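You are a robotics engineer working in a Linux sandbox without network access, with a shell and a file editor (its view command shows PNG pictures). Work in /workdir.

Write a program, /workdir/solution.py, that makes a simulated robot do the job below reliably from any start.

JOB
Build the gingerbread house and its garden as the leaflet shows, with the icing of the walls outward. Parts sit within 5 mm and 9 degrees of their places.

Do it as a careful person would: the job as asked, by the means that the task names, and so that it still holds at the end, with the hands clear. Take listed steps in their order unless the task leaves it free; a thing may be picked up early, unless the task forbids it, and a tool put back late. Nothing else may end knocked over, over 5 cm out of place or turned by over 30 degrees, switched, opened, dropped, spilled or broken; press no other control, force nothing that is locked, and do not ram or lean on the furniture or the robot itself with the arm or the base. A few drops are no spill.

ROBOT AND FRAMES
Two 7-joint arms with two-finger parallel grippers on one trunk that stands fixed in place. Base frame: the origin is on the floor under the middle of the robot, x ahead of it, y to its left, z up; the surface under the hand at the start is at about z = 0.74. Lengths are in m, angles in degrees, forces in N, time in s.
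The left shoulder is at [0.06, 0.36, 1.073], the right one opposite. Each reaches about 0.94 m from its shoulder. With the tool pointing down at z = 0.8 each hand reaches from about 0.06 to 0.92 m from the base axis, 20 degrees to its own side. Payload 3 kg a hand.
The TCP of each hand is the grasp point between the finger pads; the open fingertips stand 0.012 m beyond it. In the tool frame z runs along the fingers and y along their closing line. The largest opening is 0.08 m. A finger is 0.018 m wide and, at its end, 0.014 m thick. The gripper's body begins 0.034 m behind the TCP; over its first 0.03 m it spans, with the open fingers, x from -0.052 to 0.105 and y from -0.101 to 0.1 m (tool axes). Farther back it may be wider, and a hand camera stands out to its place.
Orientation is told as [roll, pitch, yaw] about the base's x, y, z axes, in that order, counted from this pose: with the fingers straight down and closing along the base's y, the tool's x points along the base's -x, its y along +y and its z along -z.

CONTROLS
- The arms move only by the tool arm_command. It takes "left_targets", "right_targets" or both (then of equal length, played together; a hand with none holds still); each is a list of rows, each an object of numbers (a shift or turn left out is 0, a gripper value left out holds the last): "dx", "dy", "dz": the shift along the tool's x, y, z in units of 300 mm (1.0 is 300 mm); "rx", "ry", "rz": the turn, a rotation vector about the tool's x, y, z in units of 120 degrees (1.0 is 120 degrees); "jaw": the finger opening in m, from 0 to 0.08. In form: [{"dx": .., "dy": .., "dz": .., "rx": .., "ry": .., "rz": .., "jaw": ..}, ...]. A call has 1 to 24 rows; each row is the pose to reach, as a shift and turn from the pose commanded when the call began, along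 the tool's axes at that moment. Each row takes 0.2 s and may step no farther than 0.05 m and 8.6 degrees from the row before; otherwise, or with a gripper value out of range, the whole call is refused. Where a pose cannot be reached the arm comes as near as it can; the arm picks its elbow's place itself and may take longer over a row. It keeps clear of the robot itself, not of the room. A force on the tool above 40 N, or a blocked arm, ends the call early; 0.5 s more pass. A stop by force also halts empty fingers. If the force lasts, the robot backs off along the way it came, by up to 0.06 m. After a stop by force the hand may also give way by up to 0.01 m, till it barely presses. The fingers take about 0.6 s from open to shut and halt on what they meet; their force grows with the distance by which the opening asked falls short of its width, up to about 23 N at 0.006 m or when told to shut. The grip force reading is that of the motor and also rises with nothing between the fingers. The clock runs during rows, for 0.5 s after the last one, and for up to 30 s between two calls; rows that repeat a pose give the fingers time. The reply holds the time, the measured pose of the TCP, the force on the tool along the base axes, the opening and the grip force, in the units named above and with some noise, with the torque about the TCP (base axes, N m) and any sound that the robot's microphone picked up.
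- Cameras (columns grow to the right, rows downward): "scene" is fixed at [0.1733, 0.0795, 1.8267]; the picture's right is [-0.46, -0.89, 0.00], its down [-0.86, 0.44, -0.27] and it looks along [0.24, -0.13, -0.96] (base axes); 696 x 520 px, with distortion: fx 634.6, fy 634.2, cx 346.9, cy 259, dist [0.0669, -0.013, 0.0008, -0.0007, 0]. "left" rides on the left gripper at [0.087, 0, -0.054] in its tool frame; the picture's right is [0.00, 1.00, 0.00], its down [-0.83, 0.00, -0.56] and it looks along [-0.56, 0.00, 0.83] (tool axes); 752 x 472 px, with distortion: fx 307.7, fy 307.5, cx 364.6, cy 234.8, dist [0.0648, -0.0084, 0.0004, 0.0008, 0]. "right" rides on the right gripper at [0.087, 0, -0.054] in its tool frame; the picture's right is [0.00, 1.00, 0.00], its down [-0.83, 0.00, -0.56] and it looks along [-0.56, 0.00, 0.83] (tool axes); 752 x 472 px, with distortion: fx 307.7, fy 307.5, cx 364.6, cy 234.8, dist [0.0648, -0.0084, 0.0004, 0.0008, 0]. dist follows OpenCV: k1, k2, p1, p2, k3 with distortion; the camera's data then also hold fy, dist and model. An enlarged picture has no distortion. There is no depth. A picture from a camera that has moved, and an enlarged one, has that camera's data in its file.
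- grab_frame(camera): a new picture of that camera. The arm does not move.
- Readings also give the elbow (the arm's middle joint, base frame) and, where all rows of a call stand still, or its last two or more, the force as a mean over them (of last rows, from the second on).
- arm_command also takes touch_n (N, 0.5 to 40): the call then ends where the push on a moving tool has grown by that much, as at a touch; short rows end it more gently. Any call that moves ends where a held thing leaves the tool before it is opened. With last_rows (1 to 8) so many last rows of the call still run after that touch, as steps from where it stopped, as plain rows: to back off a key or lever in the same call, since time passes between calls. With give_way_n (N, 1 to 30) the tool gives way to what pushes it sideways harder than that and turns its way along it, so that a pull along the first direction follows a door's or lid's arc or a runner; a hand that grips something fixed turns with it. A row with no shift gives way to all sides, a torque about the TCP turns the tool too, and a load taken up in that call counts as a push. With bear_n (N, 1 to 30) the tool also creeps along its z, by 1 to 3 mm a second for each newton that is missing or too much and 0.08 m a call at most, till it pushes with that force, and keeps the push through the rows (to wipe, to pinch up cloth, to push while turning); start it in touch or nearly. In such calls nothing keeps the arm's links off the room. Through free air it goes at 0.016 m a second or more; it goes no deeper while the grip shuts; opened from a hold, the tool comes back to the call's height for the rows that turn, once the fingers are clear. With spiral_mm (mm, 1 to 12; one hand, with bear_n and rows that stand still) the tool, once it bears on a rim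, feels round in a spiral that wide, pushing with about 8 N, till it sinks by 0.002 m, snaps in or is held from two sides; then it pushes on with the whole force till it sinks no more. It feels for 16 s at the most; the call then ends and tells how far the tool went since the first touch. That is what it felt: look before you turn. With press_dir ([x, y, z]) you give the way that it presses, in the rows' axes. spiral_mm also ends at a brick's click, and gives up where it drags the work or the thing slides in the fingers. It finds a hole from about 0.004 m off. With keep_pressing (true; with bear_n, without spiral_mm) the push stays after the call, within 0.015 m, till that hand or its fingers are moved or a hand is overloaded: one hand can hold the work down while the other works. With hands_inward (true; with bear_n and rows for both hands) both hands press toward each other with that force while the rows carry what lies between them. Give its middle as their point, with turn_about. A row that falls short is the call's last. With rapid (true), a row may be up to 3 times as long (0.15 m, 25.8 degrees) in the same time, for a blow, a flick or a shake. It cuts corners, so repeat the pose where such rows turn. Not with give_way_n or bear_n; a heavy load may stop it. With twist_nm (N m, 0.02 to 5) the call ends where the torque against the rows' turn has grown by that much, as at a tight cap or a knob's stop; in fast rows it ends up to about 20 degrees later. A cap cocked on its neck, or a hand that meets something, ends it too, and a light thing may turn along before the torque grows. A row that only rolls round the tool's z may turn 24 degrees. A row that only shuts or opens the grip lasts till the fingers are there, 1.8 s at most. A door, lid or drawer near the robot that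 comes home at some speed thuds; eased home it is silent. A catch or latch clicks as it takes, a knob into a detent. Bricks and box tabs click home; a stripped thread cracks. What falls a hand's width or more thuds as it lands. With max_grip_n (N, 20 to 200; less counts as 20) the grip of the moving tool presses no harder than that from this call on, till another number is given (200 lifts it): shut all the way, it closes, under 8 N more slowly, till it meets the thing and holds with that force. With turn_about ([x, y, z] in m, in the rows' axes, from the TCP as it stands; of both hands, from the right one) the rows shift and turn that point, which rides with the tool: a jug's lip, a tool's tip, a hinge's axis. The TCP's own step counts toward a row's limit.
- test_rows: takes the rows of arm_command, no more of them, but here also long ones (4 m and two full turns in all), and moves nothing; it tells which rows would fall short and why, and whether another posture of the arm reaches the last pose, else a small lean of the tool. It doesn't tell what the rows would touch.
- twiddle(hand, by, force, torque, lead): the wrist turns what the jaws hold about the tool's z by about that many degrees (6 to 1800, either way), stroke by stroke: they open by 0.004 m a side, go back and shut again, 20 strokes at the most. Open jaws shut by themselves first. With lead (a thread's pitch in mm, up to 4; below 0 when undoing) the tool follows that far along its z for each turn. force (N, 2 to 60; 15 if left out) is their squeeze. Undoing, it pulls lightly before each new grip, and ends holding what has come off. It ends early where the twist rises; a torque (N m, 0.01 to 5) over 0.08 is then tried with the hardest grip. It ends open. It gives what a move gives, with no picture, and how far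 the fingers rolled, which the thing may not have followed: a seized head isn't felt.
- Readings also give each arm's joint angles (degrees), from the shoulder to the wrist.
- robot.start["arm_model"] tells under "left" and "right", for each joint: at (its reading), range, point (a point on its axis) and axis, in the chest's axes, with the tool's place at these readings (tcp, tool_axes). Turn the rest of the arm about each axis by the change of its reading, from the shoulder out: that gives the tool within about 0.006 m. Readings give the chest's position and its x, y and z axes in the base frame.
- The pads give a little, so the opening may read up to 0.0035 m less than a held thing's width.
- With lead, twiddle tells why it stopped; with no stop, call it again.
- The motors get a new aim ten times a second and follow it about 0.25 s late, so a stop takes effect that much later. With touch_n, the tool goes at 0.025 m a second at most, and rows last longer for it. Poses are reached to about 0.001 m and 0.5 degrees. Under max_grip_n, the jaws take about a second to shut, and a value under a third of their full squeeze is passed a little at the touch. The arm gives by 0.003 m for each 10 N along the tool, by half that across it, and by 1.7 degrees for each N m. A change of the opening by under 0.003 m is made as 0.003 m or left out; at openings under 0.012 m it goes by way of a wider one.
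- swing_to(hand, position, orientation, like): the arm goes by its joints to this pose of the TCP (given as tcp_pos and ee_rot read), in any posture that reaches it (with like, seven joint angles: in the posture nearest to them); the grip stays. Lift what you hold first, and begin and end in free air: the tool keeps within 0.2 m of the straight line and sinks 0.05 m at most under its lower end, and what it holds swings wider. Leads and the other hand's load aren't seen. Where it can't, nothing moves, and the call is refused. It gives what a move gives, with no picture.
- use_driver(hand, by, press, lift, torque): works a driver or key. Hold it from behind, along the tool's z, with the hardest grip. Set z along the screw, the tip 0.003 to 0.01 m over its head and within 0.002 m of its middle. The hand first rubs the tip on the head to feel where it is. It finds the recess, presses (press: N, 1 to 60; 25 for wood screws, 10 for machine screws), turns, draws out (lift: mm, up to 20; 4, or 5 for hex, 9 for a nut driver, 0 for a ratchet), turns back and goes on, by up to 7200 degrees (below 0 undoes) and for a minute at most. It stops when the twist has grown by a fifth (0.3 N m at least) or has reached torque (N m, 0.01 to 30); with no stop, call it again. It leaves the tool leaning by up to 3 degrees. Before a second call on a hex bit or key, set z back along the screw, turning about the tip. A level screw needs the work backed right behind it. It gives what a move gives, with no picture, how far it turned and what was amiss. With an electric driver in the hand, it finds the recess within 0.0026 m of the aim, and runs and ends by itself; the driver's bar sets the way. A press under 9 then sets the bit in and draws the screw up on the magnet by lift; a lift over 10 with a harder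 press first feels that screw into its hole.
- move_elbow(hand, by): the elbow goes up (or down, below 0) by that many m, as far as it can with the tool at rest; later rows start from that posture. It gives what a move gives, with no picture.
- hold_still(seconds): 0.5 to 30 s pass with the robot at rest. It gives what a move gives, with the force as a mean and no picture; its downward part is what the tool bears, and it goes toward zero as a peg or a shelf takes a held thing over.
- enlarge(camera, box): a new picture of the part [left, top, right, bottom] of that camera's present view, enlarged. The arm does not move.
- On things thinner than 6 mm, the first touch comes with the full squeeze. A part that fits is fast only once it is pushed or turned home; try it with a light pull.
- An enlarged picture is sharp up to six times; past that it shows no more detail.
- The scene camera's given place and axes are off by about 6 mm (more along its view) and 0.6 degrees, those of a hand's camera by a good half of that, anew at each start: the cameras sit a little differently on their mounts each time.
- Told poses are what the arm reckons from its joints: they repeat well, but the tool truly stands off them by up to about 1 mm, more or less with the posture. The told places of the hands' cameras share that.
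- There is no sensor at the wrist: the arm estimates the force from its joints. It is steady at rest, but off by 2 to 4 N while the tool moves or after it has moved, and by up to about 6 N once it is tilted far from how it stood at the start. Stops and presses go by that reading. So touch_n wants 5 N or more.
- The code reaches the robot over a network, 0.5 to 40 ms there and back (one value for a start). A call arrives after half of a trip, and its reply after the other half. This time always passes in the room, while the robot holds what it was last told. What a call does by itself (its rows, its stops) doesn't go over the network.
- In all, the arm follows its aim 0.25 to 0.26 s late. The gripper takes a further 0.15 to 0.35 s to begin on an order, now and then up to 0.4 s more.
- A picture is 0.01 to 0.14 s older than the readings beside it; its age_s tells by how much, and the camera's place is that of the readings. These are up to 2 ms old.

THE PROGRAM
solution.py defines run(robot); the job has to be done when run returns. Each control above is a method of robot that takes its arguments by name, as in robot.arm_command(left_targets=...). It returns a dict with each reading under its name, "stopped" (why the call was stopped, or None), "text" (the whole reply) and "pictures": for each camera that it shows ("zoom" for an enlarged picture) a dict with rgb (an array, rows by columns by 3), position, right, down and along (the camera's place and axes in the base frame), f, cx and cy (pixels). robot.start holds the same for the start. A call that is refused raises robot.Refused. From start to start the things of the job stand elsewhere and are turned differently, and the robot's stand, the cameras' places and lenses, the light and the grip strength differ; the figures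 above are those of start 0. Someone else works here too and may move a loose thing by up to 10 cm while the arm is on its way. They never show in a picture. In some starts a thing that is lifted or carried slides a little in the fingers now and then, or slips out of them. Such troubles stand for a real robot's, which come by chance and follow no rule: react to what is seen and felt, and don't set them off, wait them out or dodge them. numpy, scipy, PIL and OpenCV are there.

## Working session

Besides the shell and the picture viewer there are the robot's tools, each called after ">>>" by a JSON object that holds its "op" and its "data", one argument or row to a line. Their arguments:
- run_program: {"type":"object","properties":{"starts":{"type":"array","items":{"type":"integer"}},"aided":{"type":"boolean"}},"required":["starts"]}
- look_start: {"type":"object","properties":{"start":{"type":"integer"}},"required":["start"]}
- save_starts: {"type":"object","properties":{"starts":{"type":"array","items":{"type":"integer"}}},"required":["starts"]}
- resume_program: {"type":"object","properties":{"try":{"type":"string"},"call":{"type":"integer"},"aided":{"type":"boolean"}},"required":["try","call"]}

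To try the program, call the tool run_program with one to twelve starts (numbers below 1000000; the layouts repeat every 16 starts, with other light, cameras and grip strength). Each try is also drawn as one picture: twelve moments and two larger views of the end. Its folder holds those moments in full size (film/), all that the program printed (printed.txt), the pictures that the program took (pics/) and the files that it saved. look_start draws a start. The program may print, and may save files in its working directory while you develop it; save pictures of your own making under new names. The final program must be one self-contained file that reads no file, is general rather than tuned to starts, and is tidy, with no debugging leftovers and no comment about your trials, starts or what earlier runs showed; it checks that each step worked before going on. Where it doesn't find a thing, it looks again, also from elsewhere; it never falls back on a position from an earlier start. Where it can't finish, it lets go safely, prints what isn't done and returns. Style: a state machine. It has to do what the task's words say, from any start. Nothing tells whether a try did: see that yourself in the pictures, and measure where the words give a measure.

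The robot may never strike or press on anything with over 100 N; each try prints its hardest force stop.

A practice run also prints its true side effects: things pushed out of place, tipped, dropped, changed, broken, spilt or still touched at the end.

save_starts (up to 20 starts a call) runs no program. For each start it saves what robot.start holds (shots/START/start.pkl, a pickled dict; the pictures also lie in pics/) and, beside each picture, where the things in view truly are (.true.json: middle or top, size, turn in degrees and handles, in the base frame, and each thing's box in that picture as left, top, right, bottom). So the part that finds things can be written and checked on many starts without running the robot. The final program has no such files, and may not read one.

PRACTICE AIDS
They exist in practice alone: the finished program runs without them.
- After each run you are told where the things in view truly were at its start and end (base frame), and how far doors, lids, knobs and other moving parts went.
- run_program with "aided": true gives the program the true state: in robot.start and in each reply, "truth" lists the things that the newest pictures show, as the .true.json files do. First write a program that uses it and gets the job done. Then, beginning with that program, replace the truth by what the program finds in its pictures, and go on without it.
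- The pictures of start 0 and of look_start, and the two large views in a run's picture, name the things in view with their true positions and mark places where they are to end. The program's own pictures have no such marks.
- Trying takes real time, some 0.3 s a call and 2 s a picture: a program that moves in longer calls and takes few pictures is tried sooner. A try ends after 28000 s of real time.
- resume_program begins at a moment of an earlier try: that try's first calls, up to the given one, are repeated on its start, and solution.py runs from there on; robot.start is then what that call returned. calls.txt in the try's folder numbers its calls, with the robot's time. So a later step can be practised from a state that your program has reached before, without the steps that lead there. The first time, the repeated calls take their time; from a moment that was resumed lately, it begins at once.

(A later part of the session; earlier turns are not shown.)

```bash
cd /workdir; ls dev dev/src; wc -l dev/src/*; cat dev/build.py; cat dev/src/0* dev/src/10_geometry.py dev/src/20_shapes.py
```

```text
dev:
ba0.py
ba1.py
build.py
cal009.pkl
cal4.npy
corr4r.npy
ex1.py
ex2.py
k1.pkl
k1.py
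k2.py
lib0.py
m1.py
m2.py
m3.py
mont.py
off.py
sol.py
src
t1.py
t2.py
t3.py
t4.py
u.py

dev/src:
10_geometry.py
20_shapes.py
30_vision.py
35_search.py
40_parts.py
50_arm.py
60_plan.py
   91 dev/src/10_geometry.py
  186 dev/src/20_shapes.py
  282 dev/src/30_vision.py
   83 dev/src/35_search.py
  120 dev/src/40_parts.py
  188 dev/src/50_arm.py
  259 dev/src/60_plan.py
 1209 total
"""build.py [dev|final] [extra.py ...] -> /workdir/solution.py (dev appends debug.py); always writes dev/sol.py (for offline use)"""
import sys,glob,os
here=os.path.dirname(os.path.abspath(__file__))
text=''.join(open(f).read() for f in sorted(glob.glob(here+'/src/*.py')))
open(here+'/sol.py','w').write(text)
mode=sys.argv[1] if len(sys.argv)>1 else None
if mode=='dev': text+='\n\n'+open(here+'/debug.py').read()
for f in sys.argv[2:]: text+='\n\n'+open(f).read()
if mode: open(here+'/../solution.py','w').write(text)
"""Builds the gingerbread house and its garden.

The job is a state machine (class Job): survey the table, then for each part of the leaflet
find it, plan a grip, pick it, carry it, seat it and verify it.  Things are found by fitting
their shapes to the pictures of the hand cameras, which are calibrated on the holes of the base.

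Lengths are in mm and angles in degrees; a pose is a 4x4 matrix in the robot's base frame.
"""
import itertools
from collections import namedtuple
from functools import cached_property

import cv2
import numpy as np
from scipy import ndimage
from scipy.optimize import least_squares
from scipy.spatial import ConvexHull
from scipy.spatial.transform import Rotation


# ------------------------------------------------------------------------------------- geometry

def frame(place=(0, 0, 0), rx=0.0, ry=0.0, rz=0.0):
    """The pose at a place, turned about x, y and z in that order."""
    pose = np.eye(4)
    pose[:3, :3] = Rotation.from_euler("xyz", [rx, ry, rz], degrees=True).as_matrix()
    pose[:3, 3] = place
    return pose


def twist(vector):
    """The pose (or poses) of a shift and a rotation vector."""
    vector = np.asarray(vector, float)
    pose = np.zeros(vector.shape[:-1] + (4, 4))
    pose[..., :3, :3] = Rotation.from_rotvec(vector[..., 3:], degrees=True).as_matrix()
    pose[..., :3, 3] = vector[..., :3]
    pose[..., 3, 3] = 1
    return pose


def offset(origin, pose):
    """The shift and the rotation vector that lead from origin to pose, in the axes of origin."""
    step = inverse(origin) @ pose
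    return np.r_[step[:3, 3], Rotation.from_matrix(step[:3, :3]).as_rotvec(degrees=True)]


def inverse(pose):
    return np.linalg.inv(pose)


def moved(pose, points):
    """The points, given in the frame of a pose (or of several), in the frame outside it."""
    points = np.asarray(points, float)
    if pose.ndim == 2:
        return points @ pose[:3, :3].T + pose[:3, 3]
    return points @ pose[:, :3, :3].transpose(0, 2, 1) + pose[:, None, :3, 3]


def shifted(pose, shift):
    pose = pose.copy()
    pose[..., :3, 3] += shift
    return pose


def raised(pose, height):
    return shifted(pose, (0, 0, height))


def norm(vectors):
    return np.linalg.norm(vectors, axis=-1)


def unit(vectors):
    return vectors / (norm(vectors)[..., None] + 1e-12)


def angle(a, b):
    return np.degrees(np.arccos(np.clip((unit(np.asarray(a, float)) * unit(np.asarray(b, float))).sum(-1), -1, 1)))


def heading(vector):
    return np.degrees(np.arctan2(vector[1], vector[0]))


def ramp(value, zero, one):
    return np.clip((value - zero) / (one - zero), 0, 1)


UP = np.array([0.0, 0.0, 1.0])
DOWN = frame(ry=180)
HALF_TURN = frame(rz=180)


# --------------------------------------------------------------------------------------- shapes

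GINGER, WOOD, RED, GREEN, YELLOW, WHITE, DARK = (1 << bit for bit in range(7))
STRIPED = RED | WHITE

Rim = namedtuple("Rim", "point tangent outward faces colour")


class Shape:
    """A solid made of convex pieces, each a cloud of corners with a colour, and of dark holes in its top.

    It looks the same after each of spins equal turns about its z.
    """

    def __init__(self, pieces, holes=(), spins=1, spacing=2.5, rim_above=-np.inf):
        self.pieces = [np.asarray(corners, float) for corners, _ in pieces]
        self.colours = np.array([colour for _, colour in pieces])
        self.corners = np.vstack(self.pieces)
        self.centre = (self.corners.min(0) + self.corners.max(0)) / 2
        self.radius = norm(self.corners - self.centre).max()
        self.holes = holes
        self.spins = np.array([frame(rz=360 * k / spins) for k in range(spins)])
        self.hulls = [ConvexHull(corners) for corners in self.pieces]
        self.planes = [np.unique(hull.equations.round(5), axis=0) for hull in self.hulls]
        samples = [sample for hull, colour in zip(self.hulls, self.colours)
                   for sample in self._edges(hull, colour, spacing) if sample[0][2] > rim_above]
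        samples += [sample for hole in holes for sample in self._hole(hole)]
        self.rim = Rim(*(np.array(column) for column in zip(*samples)))
        self.core, self.core_colour = self._core()

    @staticmethod
    def _edges(hull, colour, spacing):
        for face, (corners, neighbours) in enumerate(zip(hull.simplices, hull.neighbors)):
            for opposite, other in enumerate(neighbours):
                normals = hull.equations[[face, other], :3]
                if other > face and normals[0] @ normals[1] < 0.9999:
                    a, b = hull.points[np.delete(corners, opposite)]
                    for point in along(a, b, spacing):
                        yield point, unit(b - a), normals.sum(0), normals, colour

    @staticmethod
    def _hole(outline):
        for a, b in zip(outline, np.roll(outline, -1, 0)):
            outward = np.cross(unit(b - a), UP)
            for point in along(a, b, 3.0):
                yield point, unit(b - a), outward, (UP - 1.5 * outward, -UP), DARK

    def _core(self):
        """Points spread through the solid, with their colours."""
        random = np.random.default_rng(0)
        share = np.array([hull.area for hull in self.hulls])
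        points, colours = [], []
        for corners, planes, colour, count in zip(self.pieces, self.planes, self.colours, 80 * share / share.sum()):
            cloud = random.uniform(corners.min(0), corners.max(0), (2000, 3))
            cloud = cloud[(cloud @ planes[:, :3].T + planes[:, 3]).max(1) < -1.0]
            gap = norm(cloud - cloud.mean(0))
            for _ in range(max(int(count), 6)):
                points.append(cloud[np.argmax(gap)])
                colours.append(colour)
                gap = np.minimum(gap, norm(cloud - points[-1]))
        return np.array(points), np.array(colours)

    @cached_property
    def skin(self):
        """The corners, and points along the edges and over the faces."""
        faces = [along(start, end, 5.0) for hull in self.hulls for a, b, c in hull.points[hull.simplices]
                 for start, end in zip(np.linspace(a, b, 24), np.linspace(a, c, 24))]
        return np.vstack([thinned(self.corners, 2.0), thinned(self.rim.point, 3.5), thinned(np.vstack(faces), 8.0)])


class Body:
    """A shape at a pose."""

    def __init__(self, shape, pose=None):
        self.shape, self.pose = shape, pose

    @property
    def centre(self):
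        return moved(self.pose, self.shape.centre)


def difference(shape, pose, other):
    """How far the shape's middle is shifted between two poses, and the least angle by which it is turned."""
    shift = norm(moved(pose, shape.centre) - moved(other, shape.centre))
    if len(shape.spins) > 2:
        turn = angle(pose[:3, 2], other[:3, 2])
        return shift, min(turn, 180 - turn) if shape is STICK else turn
    return shift, min(norm(offset(pose @ spin, other)[3:]) for spin in shape.spins)


def along(a, b, spacing):
    count = max(1, int(round(norm(b - a) / spacing)))
    return a + (np.arange(count)[:, None] + 0.5) / count * (b - a)


def thinned(points, spacing):
    return points[np.unique(np.round(points / spacing), axis=0, return_index=True)[1]]


def box(xs, ys, zs):
    return np.array(list(itertools.product(xs, ys, zs)), float)


def turned(profile, sides=20):
    """The corners of a solid of revolution about z, from (radius, height) pairs."""
    turns = np.arange(sides) * 2 * np.pi / sides
    return np.array([(r * np.cos(a), r * np.sin(a), z) for r, z in profile for a in turns])


def rod(a, b, radius):
    axis = unit(np.subtract(b, a))
    side = unit(np.cross(axis, (0.0, 1.0, 0.0)))
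    ring = turned([(radius, 0)], 12) @ np.array([side, np.cross(axis, side), axis])
    return np.vstack([ring + a, ring + b])


def slab(half_x, half_y, radius, bottom, top=0.0):
    ring = turned([(radius, bottom), (radius, top)], 16) @ frame(rz=11.25)[:3, :3]
    return ring + np.sign(ring) * (half_x - radius, half_y - radius, 0)


def biscuit(middles, sides=(), tab=None):
    """A plate in the xz plane, from the right halves of its middle pieces and from its pieces on the right."""
    if tab:
        middles = middles + [[(tab, 0), (tab, -10), (tab - 1, -12), (tab - 3, -13)]]
    outlines = [[(sign * x, z) for x, z in half for sign in (1, -1)] for half in middles]
    outlines += [[(sign * x, z) for x, z in side] for side in sides for sign in (1, -1)]
    return Shape([([(x, y, z) for x, z in outline for y in (-4, 4)], GINGER) for outline in outlines], spins=2)


def slot(x, y, half_x, half_y):
    return np.array([(x + i * half_x, y + j * half_y, -1.3) for i, j in ((1, 1), (-1, 1), (-1, -1), (1, -1))])


def bore(x, y, radius):
    return turned([(radius, -1.3)], 16 if radius > 4 else 10) + (x, y, 0)


def cane():
    bend = [(12 - 12 * np.cos(a), 0, 46 + 12 * np.sin(a)) for a in np.linspace(0, np.pi, 7)]
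    spine = np.array([(0, 0, -14)] + bend + [(24, 0, 39.5)], float)
    return Shape([(rod(a - unit(b - a) * (a[2] > 0), b, 4.9), STRIPED) for a, b in zip(spine, spine[1:])])


GABLE = biscuit([[(46, 0), (46, 63.3), (2.2, 94)]],
                [[(46, 38), (58.5, 45.5), (56, 56.3), (46, 63.3)],
                 [(58.5, 45.5), (66.5, 57.5), (61, 61.5), (56, 56.3)]], tab=30)
WALL = biscuit([[(41, 0), (41, 60)]], tab=24)
FENCE = biscuit([[(38, 0), (38, 24)]], [[(x - 9.5, 24), (x + 9.5, 24), (x, 32)] for x in (9.5, 28.5)], tab=22)
LOWER_TREE = biscuit([[(31, 0), (31, 2), (17, 22)], [(25.5, 22), (20, 31)]],
                     [[(4.6, 31), (20, 31), (12, 44), (4.6, 44)], [(4.6, 44), (19.5, 44), (7.3, 64), (4.6, 64)]], tab=14)
UPPER_TREE = biscuit([[(20, 31), (12, 44)], [(19.5, 44), (0.3, 76)]],
                     [[(4.6, 0), (31, 0), (31, 2), (17, 22), (4.6, 22)], [(4.6, 22), (25.5, 22), (20, 31), (4.6, 31)]])
ROOF = Shape([(turned([(10, 7), (10, 19.5), (8, 22)]), RED), (box((-33, 33), (-62, 62), (0, 7)), GINGER)],
             spins=2)
STICK = Shape([(turned([(7, -60), (7, 60)]), STRIPED)], spins=24)
CANE = cane()
LOLLIPOP = Shape([(moved(frame(rx=90), turned([(13, -5), (15, -3), (15, 3), (13, 5)], 28)), YELLOW),
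                  (turned([(2.3, -60), (2.3, -14)], 10), WHITE)], spins=2)
GUMDROP_PROFILE = [(8.5, 0), (9, 1), (8.6, 14), (7.8, 17.5), (6.2, 20)]
RED_GUMDROP = Shape([(turned(GUMDROP_PROFILE), RED)], spins=24)
GREEN_GUMDROP = Shape([(turned(GUMDROP_PROFILE), GREEN)], spins=24)

BASE_HOLES = ([slot(0, y, 30.5, 4.25) for y in (-16, 76)] + [bore(-116, -38, 2.8)]
              + [hole for side in (-1, 1) for hole in (
                  slot(42 * side, 30, 4.25, 24.5), slot(108 * side, 44, 14.5, 4.25), slot(98 * side, -90, 22.5, 4.25),
                  bore(21 * side, -52, 9.7), bore(21 * side, -90, 9.7), bore(62 * side, -52, 5.1))])
BASE_HEIGHT, TRAY_HEIGHT = 20.0, 18.0
BASE = Shape([(slab(146.8, 106.8, 15, -BASE_HEIGHT), WHITE), (slab(150, 110, 15, -BASE_HEIGHT, -15), WHITE)],
             BASE_HOLES, spacing=8, rim_above=-0.1)
RACK = Shape([(slab(110, 145, 8, -TRAY_HEIGHT), WOOD)], spacing=6)
BOARD = Shape([(slab(110, 145, 8, -TRAY_HEIGHT), WOOD)]
              + [(box((x - 4, x + 4), (y - 2.5, y + 2.5), (0, 8)), 0) for x in (-45, 45) for y in (-27.5, -8.5)],
              spacing=6)
LEAFLET = Shape([([(x, y, z) for x in (-230, 230) for y, z in ((0, 0), (120, 275), (150, 275), (260, 0))], WHITE)],
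                spacing=50)

FINGER = Shape([(box((-9, 9), (0, 14.5), (-7, 12)), DARK),
                (np.vstack([box((-9, 9), (2, 15), (-7,)), box((-10.5, 10.5), (2, 26), (-25, -34))]), WHITE)])
PALM = Shape([(np.vstack([box((-19, 19), (-101, 101), (-34,)), box((-31, 31), (-101, 101), (-100, -110))]), WHITE),
              (box((-52, -20), (-16, 16), (-46, -82)), DARK),
              ([(x, y, -h) for x, h in ((76, 62), (97, 49), (111, 69), (91, 83)) for y in (-14, 14)], DARK),
              ([(x, y, -h) for x, h in ((25, 88), (25, 102), (80, 66), (90, 80)) for y in (-10, 10)], DARK),
              (turned([(46, -105), (46, -160)], 12), WHITE)], spacing=4)cat: 'dev/src/0*': No such file or directory
```

```bash
cd /workdir; cat dev/src/30_vision.py dev/src/35_search.py
```

```text
# --------------------------------------------------------------------------------------- vision

def likeness(rgb, white=200.0):
    """How much each pixel looks like each of the seven colours, from 0 to 1."""
    hue, sat, val = np.moveaxis(cv2.cvtColor(rgb / np.float32(255), cv2.COLOR_RGB2HSV), -1, 0)
    hue = (hue + 60) % 360 - 60
    lit = ramp(val, 0.04, 0.1)
    pale = rgb.min(-1) / white
    past_red = ramp(hue - np.minimum(5 + 14 * val, 12), -2.5, 2.5)
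    past_ginger = ramp(hue - 15 * sat - 12 * val, 7.5, 13)
    past_wood = ramp(hue + 30 * sat, 56, 62) * ramp(hue, 33, 38)
    past_yellow = ramp(hue, 65, 85)
    return np.stack([past_red * (1 - past_ginger) * ramp(sat, 0.3, 0.5) * lit,
                     past_ginger * (1 - past_wood) * ramp(sat, 0.2, 0.32) * ramp(val, 0.08, 0.2),
                     (1 - past_red) * ramp(hue, -25, -15) * ramp(sat, 0.22, 0.42) * ramp(val, 0.08, 0.18),
                     past_yellow * ramp(hue, 185, 165) * ramp(sat, 0.15, 0.3) * lit,
                     past_wood * (1 - past_yellow) * ramp(sat, 0.25, 0.4) * ramp(val, 0.15, 0.25),
                     ramp(pale, 0.42, 0.68) * ramp(sat, 0.33, 0.2),
                     ramp(pale, 0.62, 0.36)], -1).astype(np.float32)


def channels(colour):
    """The seven flags of a colour, or of each of several."""
    return (np.asarray(colour)[..., None] >> np.arange(7) & 1).astype(np.float32)


def cast(origin, rays, bodies):
    """For each ray: how far it gets, which of the bodies it meets (-1 for none) and the colour there."""
    reach, which, colour = np.full(len(rays), np.inf), np.full(len(rays), -1), np.zeros(len(rays), int)
    for index, body in enumerate(bodies):
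        near = np.flatnonzero(norm(np.cross(rays, body.centre - origin)) < body.shape.radius)
        if not near.size:
            continue
        start, ways = moved(inverse(body.pose), origin), rays[near] @ body.pose[:3, :3]
        for planes, paint in zip(body.shape.planes, body.shape.colours):
            enter, leave = crossing(planes, start, ways)
            hit = (enter < leave) & (enter > 10) & (enter < reach[near])
            reach[near[hit]], which[near[hit]], colour[near[hit]] = enter[hit], index, paint
    return reach, which, colour


def crossing(planes, starts, ways):
    """Where lines enter and leave a convex piece."""
    slope = ways @ planes[:, :3].T + 1e-9
    reach = -(starts @ planes[:, :3].T + planes[:, 3]) / slope
    return np.where(slope < 0, reach, -np.inf).max(-1), np.where(slope > 0, reach, np.inf).min(-1)


Edges = namedtuple("Edges", "point seen normal pixel expected")


class Camera:
    """A camera at a pose, with the lens told in one of its pictures and the hands that may stand in its view."""

    def __init__(self, picture, pose, hands):
        self.pose, self.hands = pose, hands
        self.focus = np.array([picture["f"], picture.get("fy", picture["f"])])
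        self.middle = np.array([picture["cx"], picture["cy"]]) - 0.5
        self.lens = np.array(picture.get("dist", np.zeros(5)))[:4]
        self.size = np.array(picture["rgb"].shape[1::-1])

    @property
    def origin(self):
        return self.pose[:3, 3]

    def project(self, points):
        """The pixels of points, and whether they lie in the picture."""
        local = moved(inverse(self.pose), points).astype(np.float32)
        depth = np.maximum(local[..., 2], 1)
        x, y = np.clip(local[..., 0] / depth, -1.6, 1.6), np.clip(local[..., 1] / depth, -1.6, 1.6)
        k1, k2, p1, p2 = self.lens.astype(np.float32)
        rr = x * x + y * y
        swell = 1 + rr * (k1 + k2 * rr)
        u = (x * swell + 2 * p1 * x * y + p2 * (rr + 2 * x * x)) * self.focus[0] + self.middle[0]
        v = (y * swell + 2 * p2 * x * y + p1 * (rr + 2 * y * y)) * self.focus[1] + self.middle[1]
        inside = (u > 0) & (v > 0) & (u < self.size[0] - 1) & (v < self.size[1] - 1) & (local[..., 2] > 10)
        return np.stack([u, v], -1).astype(np.float32), inside

    def sees(self, points, scene, margin=2.0):
        """Whether each point lies in the picture with nothing before it."""
        reach = cast(self.origin, unit(points - self.origin), scene + self.hands)[0]
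        return self.project(points)[1] & (reach > norm(points - self.origin) - margin)

    def outline(self, body, scene):
        """The samples of the body's rim that stand out against what lies behind them."""
        rim, turn = body.shape.rim, body.pose[:3, :3]
        facing = np.einsum("sfk,sk->sf", rim.faces, moved(inverse(body.pose), self.origin) - rim.point) > 0
        index = np.flatnonzero(facing[:, 0] != facing[:, 1])
        points, tangents = moved(body.pose, rim.point[index]), rim.tangent[index] @ turn.T
        normals = unit(np.cross(tangents, points - self.origin))
        normals *= np.sign((normals * (rim.outward[index] @ turn.T)).sum(1))[:, None]
        depth = norm(points - self.origin)
        aside = np.maximum(0.8, 1.5 * depth / self.focus[0])[:, None] * normals
        reach, which, behind = (values.reshape(2, -1) for values in cast(
            self.origin, unit(np.vstack([points - aside, points + aside]) - self.origin), [body] + scene + self.hands))
        colour = rim.colour[index] & ~behind[1]
        good = ((which[0] == 0) & (reach[1] > depth - 4) & (colour > 0) & self.project(points)[1]
                & (np.abs((tangents * unit(points - self.origin)).sum(1)) < 0.94))
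        return index[good], points[good], tangents[good], normals[good], colour[good]


class View(Camera):
    """A camera with its picture."""

    def __init__(self, picture, pose, hands, gain):
        super().__init__(picture, pose, hands)
        self.rgb = cv2.GaussianBlur(picture["rgb"].astype(np.float32), (0, 0), 0.6) * np.float32(gain)
        self.maps = {}

    def sample(self, image, points):
        """The image at a two-dimensional array of points, and whether each lies in it."""
        pixels, inside = self.project(points)
        return cv2.remap(image, pixels, None, cv2.INTER_LINEAR), inside

    def cover(self, bodies, colour=-1):
        """The pixels that the bodies, or their pieces of one colour, take up."""
        mask = np.zeros(self.rgb.shape[:2], np.uint8)
        for body in bodies:
            for corners in itertools.compress(body.shape.pieces, body.shape.colours & colour):
                pixels, inside = self.project(moved(body.pose, np.linspace(corners, corners.mean(0), 3).reshape(-1, 3)))
                if inside.any():
                    cv2.fillConvexPoly(mask, cv2.convexHull(np.int32(pixels + 0.5)), 1)
        return cv2.dilate(mask, np.ones((5, 5))) > 0

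    def map(self, colour):
        """A picture of 1 where the colour is, -1 where it is not and 0 where the robot hides the view."""
        if colour not in self.maps:
            ours = np.minimum(likeness(self.rgb) @ channels(colour), 1)
            self.maps[colour] = np.float32((2 * ours - 1) * ~self.cover(self.hands))
        return self.maps[colour]

    def edges(self, body, scene, reach):
        """Looks across the body's outline, as far as reach, for the steps where its colour ends."""
        index, points, tangents, normals, colour = self.outline(body, scene)
        if len(index) < 4:
            return None
        pixel = np.median(norm(points - self.origin)) / self.focus[0]
        step = max(0.7 * pixel, reach / 12)
        across = np.arange(-int(reach / step) - 6, int(reach / step) + 7) * step
        rgb, inside = self.sample(self.rgb, points[:, None] + across[:, None] * normals[:, None])
        white = np.maximum(rgb.min(-1).max(-1), 110)[:, None]
        ours = np.minimum((likeness(rgb, white) * channels(colour)[:, None]).sum(-1), 1)
        ours = ndimage.grey_closing(ours, size=(1, int(3 / step) | 1))
        drop = ndimage.correlate1d(ours, np.array([1, 1, 1, 0, -1, -1, -1]) / 3)[:, 5:-5]
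        rows = np.arange(len(index))[:, None]
        best = np.argmax(drop * (1 - 0.35 * (across[5:-5] / (reach + step)) ** 2), 1)[:, None]
        window = rgb[rows, best + np.arange(11)]
        change = unit(window[:, 1:4].mean(1) - window[:, 7:10].mean(1))
        slope = np.einsum("stk,sk->st", window[:, :-2] - window[:, 2:], change)
        peak = 2 + np.argmax(slope[:, 2:7], 1)[:, None]
        before, at, after = slope[rows, peak + (-1, 0, 1)].T
        fine = np.clip(0.5 * (before - after) / np.minimum(before - 2 * at + after, -1e-3), -1, 1)
        shift = across[(best + peak + 1)[:, 0]] + fine * step
        found = (drop[rows, best][:, 0] > 0.3) & inside[rows, best + 5][:, 0]
        seen = (points + shift[:, None] * normals)[found]
        expected = np.where(colour == body.shape.rim.colour[index], 1, 0.5).sum()
        return Edges(body.shape.rim.point[index[found]], seen, unit(np.cross(tangents[found], seen - self.origin)),
                     pixel, expected)

    def fill(self, body, scene):
        """The share of the body's visible area that has its colour, and the share of the body that is visible."""
        points = moved(body.pose, body.shape.core)
        _, which, colour = cast(self.origin, unit(points - self.origin), [body] + scene + self.hands)
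        rgb, inside = self.sample(self.rgb, points[None])
        shown = inside[0] & (which == 0)
        ours = np.minimum((likeness(rgb, 170.0)[0] * channels(colour)).sum(-1), 1)
        return ours[shown].sum() / max(shown.sum(), 1), shown.mean()


Fit = namedtuple("Fit", "pose quality last covariance")
FREE = (10, 10, 10, 20, 20, 20)
SLIDING = (10, 10, 0.5, 0.05, 0.05, 5)


def fit(body, views, scene, spread=FREE, reaches=(5, 3, 2, 1.5), axes=None):
    """Moves the body's outline onto the edges in the views.

    spread is how far it may shift along and turn about the given axes (else its own).  The result's quality,
    from 0 to 1, tells how well all views agree with it, and last the same for the last view alone.
    """
    axes = shifted(body.pose, body.centre - body.pose[:3, 3]) if axes is None else axes
    start, count = inverse(axes) @ body.pose, len(views)
    prior = np.r_[spread, np.repeat([0.7] * (count - 1) + [0.15], 3)] ** -2.0
    state, information = np.zeros(6 + 3 * count), np.diag(prior)

    def as_seen(k):
        return Body(body.shape, axes @ shifted(twist(state[:6]), state[6 + 3 * k:9 + 3 * k]) @ start)

    def misses(k, edges):
        points = moved(as_seen(k).pose, edges.point)
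        return points, ((points - edges.seen) * edges.normal).sum(1)

    found = {}
    for reach in reaches:
        found = {k: edges for k, view in enumerate(views) if (edges := view.edges(as_seen(k), scene, reach))}
        for tolerance in np.array([0.6, 0.35, 0.2, 0.2]) * reach:
            information, pull = np.diag(prior), -prior * state
            for k, edges in found.items():
                points, miss = misses(k, edges)
                normals = edges.normal @ axes[:3, :3]
                slopes = np.zeros((len(miss), len(state)))
                slopes[:, :3] = slopes[:, 6 + 3 * k:9 + 3 * k] = normals
                slopes[:, 3:6] = np.radians(np.cross(moved(inverse(axes), points) - state[:3], normals))
                weight = 1 / (1 + (miss / max(tolerance, 0.6 * edges.pixel)) ** 2) ** 1.5
                weight *= min(1, 60 / edges.expected) / (0.15 + 0.4 * edges.pixel) ** 2
                information += slopes.T * weight @ slopes
                pull -= slopes.T * weight @ miss
            state += np.linalg.solve(information, pull)
    scores = np.zeros((count, 2))
    for k, edges in found.items():
        support = ramp(np.abs(misses(k, edges)[1]) / (0.3 + 0.7 * edges.pixel), 2, 1).sum() / edges.expected
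        fill, shown = views[k].fill(as_seen(k), scene)
        scores[k] = min(support, 1) * ramp(fill, 0.1, 0.75), shown
    quality = scores[:, 0] @ scores[:, 1] / max(scores[:, 1].sum(), 0.25)
    return Fit(axes @ twist(state[:6]) @ start, quality, scores[-1, 0], np.linalg.inv(information)[:6, :6])


def plan_view(views, colour, xs, ys, z):
    """What the views show of a colour on a level, as an array over (y, x) from -1 to 1; 0 where none sees it."""
    points = np.stack(np.broadcast_arrays(xs[None, :], ys[:, None], z), -1)
    values = np.array([view.sample(view.map(colour), points)[0] for view in views])
    return np.float32(values.sum(0) / np.maximum((values != 0).sum(0), 1))


def match_template(views, colour, z, template, area, step, yaws, count=1):
    """The best places and turns, as (score, pose), of a template on a level: a function of x and y to weights."""
    xs, ys = np.arange(*area[0], step), np.arange(*area[1], step)
    top = plan_view(views, colour, xs, ys, z)
    x, y = np.meshgrid(*[np.arange(-int(230 / step), int(230 / step) + 1) * step] * 2)
    best, turn = np.full(top.shape, -1, np.float32), np.zeros(top.shape)
    for yaw in yaws:
        cos, sin = np.cos(np.radians(yaw)), np.sin(np.radians(yaw))
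        weights = np.float32(template(cos * x + sin * y, cos * y - sin * x))
        score = cv2.filter2D(top, -1, weights / np.abs(weights).sum(), borderType=cv2.BORDER_CONSTANT)
        turn[score > best] = yaw
        best = np.maximum(best, score)
    peaks = []
    for _ in range(count):
        row, column = np.unravel_index(np.argmax(best), best.shape)
        peaks.append((best[row, column], frame((xs[column], ys[row], z), rz=turn[row, column])))
        best[np.hypot(xs - xs[column], ys[:, None] - ys[row]) < 200] = -1
    return peaks


def slab_template(shape):
    """Weights for the top of a slab: for its face, against a band round it and against its holes."""
    def weights(x, y):
        beyond = np.maximum(np.abs(x) - shape.corners[:, 0].max(), np.abs(y) - shape.corners[:, 1].max())
        result = np.select([beyond < -20, beyond < 0, beyond < 16], [0.25, 1.0, -1.0])
        for hole in shape.holes:
            (x0, y0, _), (x1, y1, _) = hole.min(0), hole.max(0)
            result[(x > x0) & (x < x1) & (y > y0) & (y < y1)] = -4
        return result
    return weights


def leaflet_template(x, y):
    """Weights for the foot of a leaflet that leans toward +y."""
    return np.select([(np.abs(x) < 205) & (y > 0) & (y < 30), (np.abs(x) < 228) & (y > -22) & (y < 8)], [1.0, -1.0])


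def calibrate(shots, base):
    """The errors of the cameras' mounts, the offsets of the arms and the pose of the base.

    Each shot is (arm number, pose of the camera as told, fit of the base in its picture).
    """
    jitter = np.diag([0.35, 0.35, 0.35, 0.06, 0.06, 0.06]) ** 2
    whiten = [np.linalg.cholesky(np.linalg.inv(2 * found.covariance + jitter)).T for _, _, found in shots]
    spread = np.array([4, 4, 5, 0.6, 0.6, 0.6] * 2 + [1.0] * 6 + [50, 50, 1.0, 20])

    def unpack(x):
        return twist(x[:12].reshape(2, 6)), x[12:18].reshape(2, 3), base @ frame(x[18:21], rz=x[21])

    def errors(x):
        mounts, shifts, pose = unpack(x)
        misses = [weight @ offset(found.pose, told @ inverse(shifted(told @ mounts[arm], shifts[arm])) @ pose)
                  for (arm, told, found), weight in zip(shots, whiten)]
        return np.concatenate(misses + [x / spread])

    return unpack(least_squares(errors, np.zeros(22), loss="soft_l1", f_scale=2.0).x)


def ground(points, slabs, table):
    """The height of the table, or of the slab on it, under each point."""
    height = np.full(points.shape[:-1], table)
    for body in slabs:
        local = moved(inverse(body.pose), points)
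        height[(np.abs(local[..., :2]) < body.shape.pieces[0][:, :2].max(0)).all(-1)] = body.pose[2, 3]
    return height


class Search:
    """Looks for a loose thing in views of a scene, by where its colours agree in all of the views."""

    TURNS = twist(np.c_[np.zeros((2500, 3)), Rotation.random(2500, 0).as_rotvec(degrees=True)])

    def __init__(self, shape, views, scene, floor):
        self.shape, self.views, self.scene, self.floor = shape, views, scene, floor
        self.random = np.random.default_rng(0)
        self.mark = shape.colours[0]
        self.marked = shape.core[shape.core_colour == self.mark]
        self.maps = {colour: [self.unexplained(view, colour) for view in views] for colour in set(shape.colours)}

    def unexplained(self, view, colour):
        """The view's map of a colour with stripes and icing closed, and with 0 where known things have that colour."""
        colour = RED if colour == STRIPED else colour
        image = view.map(colour)
        if self.mark == STRIPED or colour == GINGER:
            width = int(view.focus[0] / (45 if colour == GINGER else 30)) | 1
            image = cv2.morphologyEx(image, cv2.MORPH_CLOSE, cv2.getStructuringElement(cv2.MORPH_ELLIPSE, (width, width)))
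        return image * ~view.cover(self.scene, colour)

    def seeds(self, area, count):
        """Points in the area, a pair of corners, where something of the thing's colour seems to be."""
        step, size = 4.0, norm(self.marked - self.marked.mean(0)).max()
        xs, ys, zs = (np.arange(low, high, step) for low, high in zip(*area))
        points = np.stack(np.meshgrid(zs, ys, xs, indexing="ij")[::-1], -1)
        votes = sum(np.maximum(view.sample(image, points.reshape(-1, len(xs), 3))[0], -0.5)
                    for view, image in zip(self.views, self.maps[self.mark])).reshape(points.shape[:3])
        votes = ndimage.gaussian_filter(np.maximum(votes - 0.8, 0) * (points[..., 2] > self.floor(points[0])),
                                        min(size / 3, 9) / step)
        seeds = []
        while len(seeds) < count and votes.max() > 0.03:
            seeds.append(points.reshape(-1, 3)[np.argmax(votes)])
            votes[norm(points - seeds[-1]) < min(1.3 * size, 30)] = 0
        return seeds

    def agreement(self, poses, weights):
        """For each pose: how well the thing would lie within its colours in the views, and above the ground."""
        total = 0.0
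        for colour, images in self.maps.items():
            points = moved(poses, self.shape.core[self.shape.core_colour == colour])
            values = sum(weight * view.sample(image, points)[0]
                         for view, image, weight in zip(self.views, images, weights) if weight) / weights.sum()
            total += (values - 2 * ramp(self.floor(points) - points[..., 2], 0, 8)).mean(1) / len(self.maps)
        return total

    def guesses(self, seed):
        """Some different poses near the seed that agree well with the views, each after its score."""
        weights = np.array([view.sees(seed + box((-5, 5), (-5, 5), (3,)), self.scene, 8).mean() for view in self.views])
        if np.count_nonzero(weights) < 2:
            return []
        anchor = frame(-self.marked.mean(0))
        poses, starts, guesses = frame(seed) @ self.TURNS, [], []
        for pose in poses[np.argsort(-self.agreement(poses @ anchor, weights))[:200]]:
            if len(starts) < 4 and all(difference(self.shape, pose, other)[1] > 35 for other in starts):
                starts.append(pose)
        for pose in starts:
            spread = np.r_[np.ptp(self.marked, axis=0) / 7 + 1.5, 10, 10, 10]
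            for _ in range(8):
                steps = self.random.normal(size=(120, 6)) * spread
                scores = self.agreement(pose @ twist(steps) @ anchor, weights)
                best = np.argsort(-scores)[:15]
                pose, spread = pose @ twist(steps[best].mean(0)), 0.4 * spread + 0.6 * steps[best].std(0)
            guesses.append((scores[best].mean(), pose @ anchor))
        return guesses

    def fits(self, area, count=6):
        """The fits of the shape in the area, the best first."""
        guesses = sorted((guess for seed in self.seeds(area, count) for guess in self.guesses(seed)), key=lambda g: -g[0])
        fits = [(score, fit(Body(self.shape, pose), self.views, self.scene, reaches=(6, 4, 2.5, 1.5)))
                for score, pose in guesses[:2 * count] if score > max(0.1, guesses[0][0] - 0.45)]
        return [found for _, found in sorted(fits, key=lambda pair: -pair[1].quality - 0.5 * pair[0])]
```

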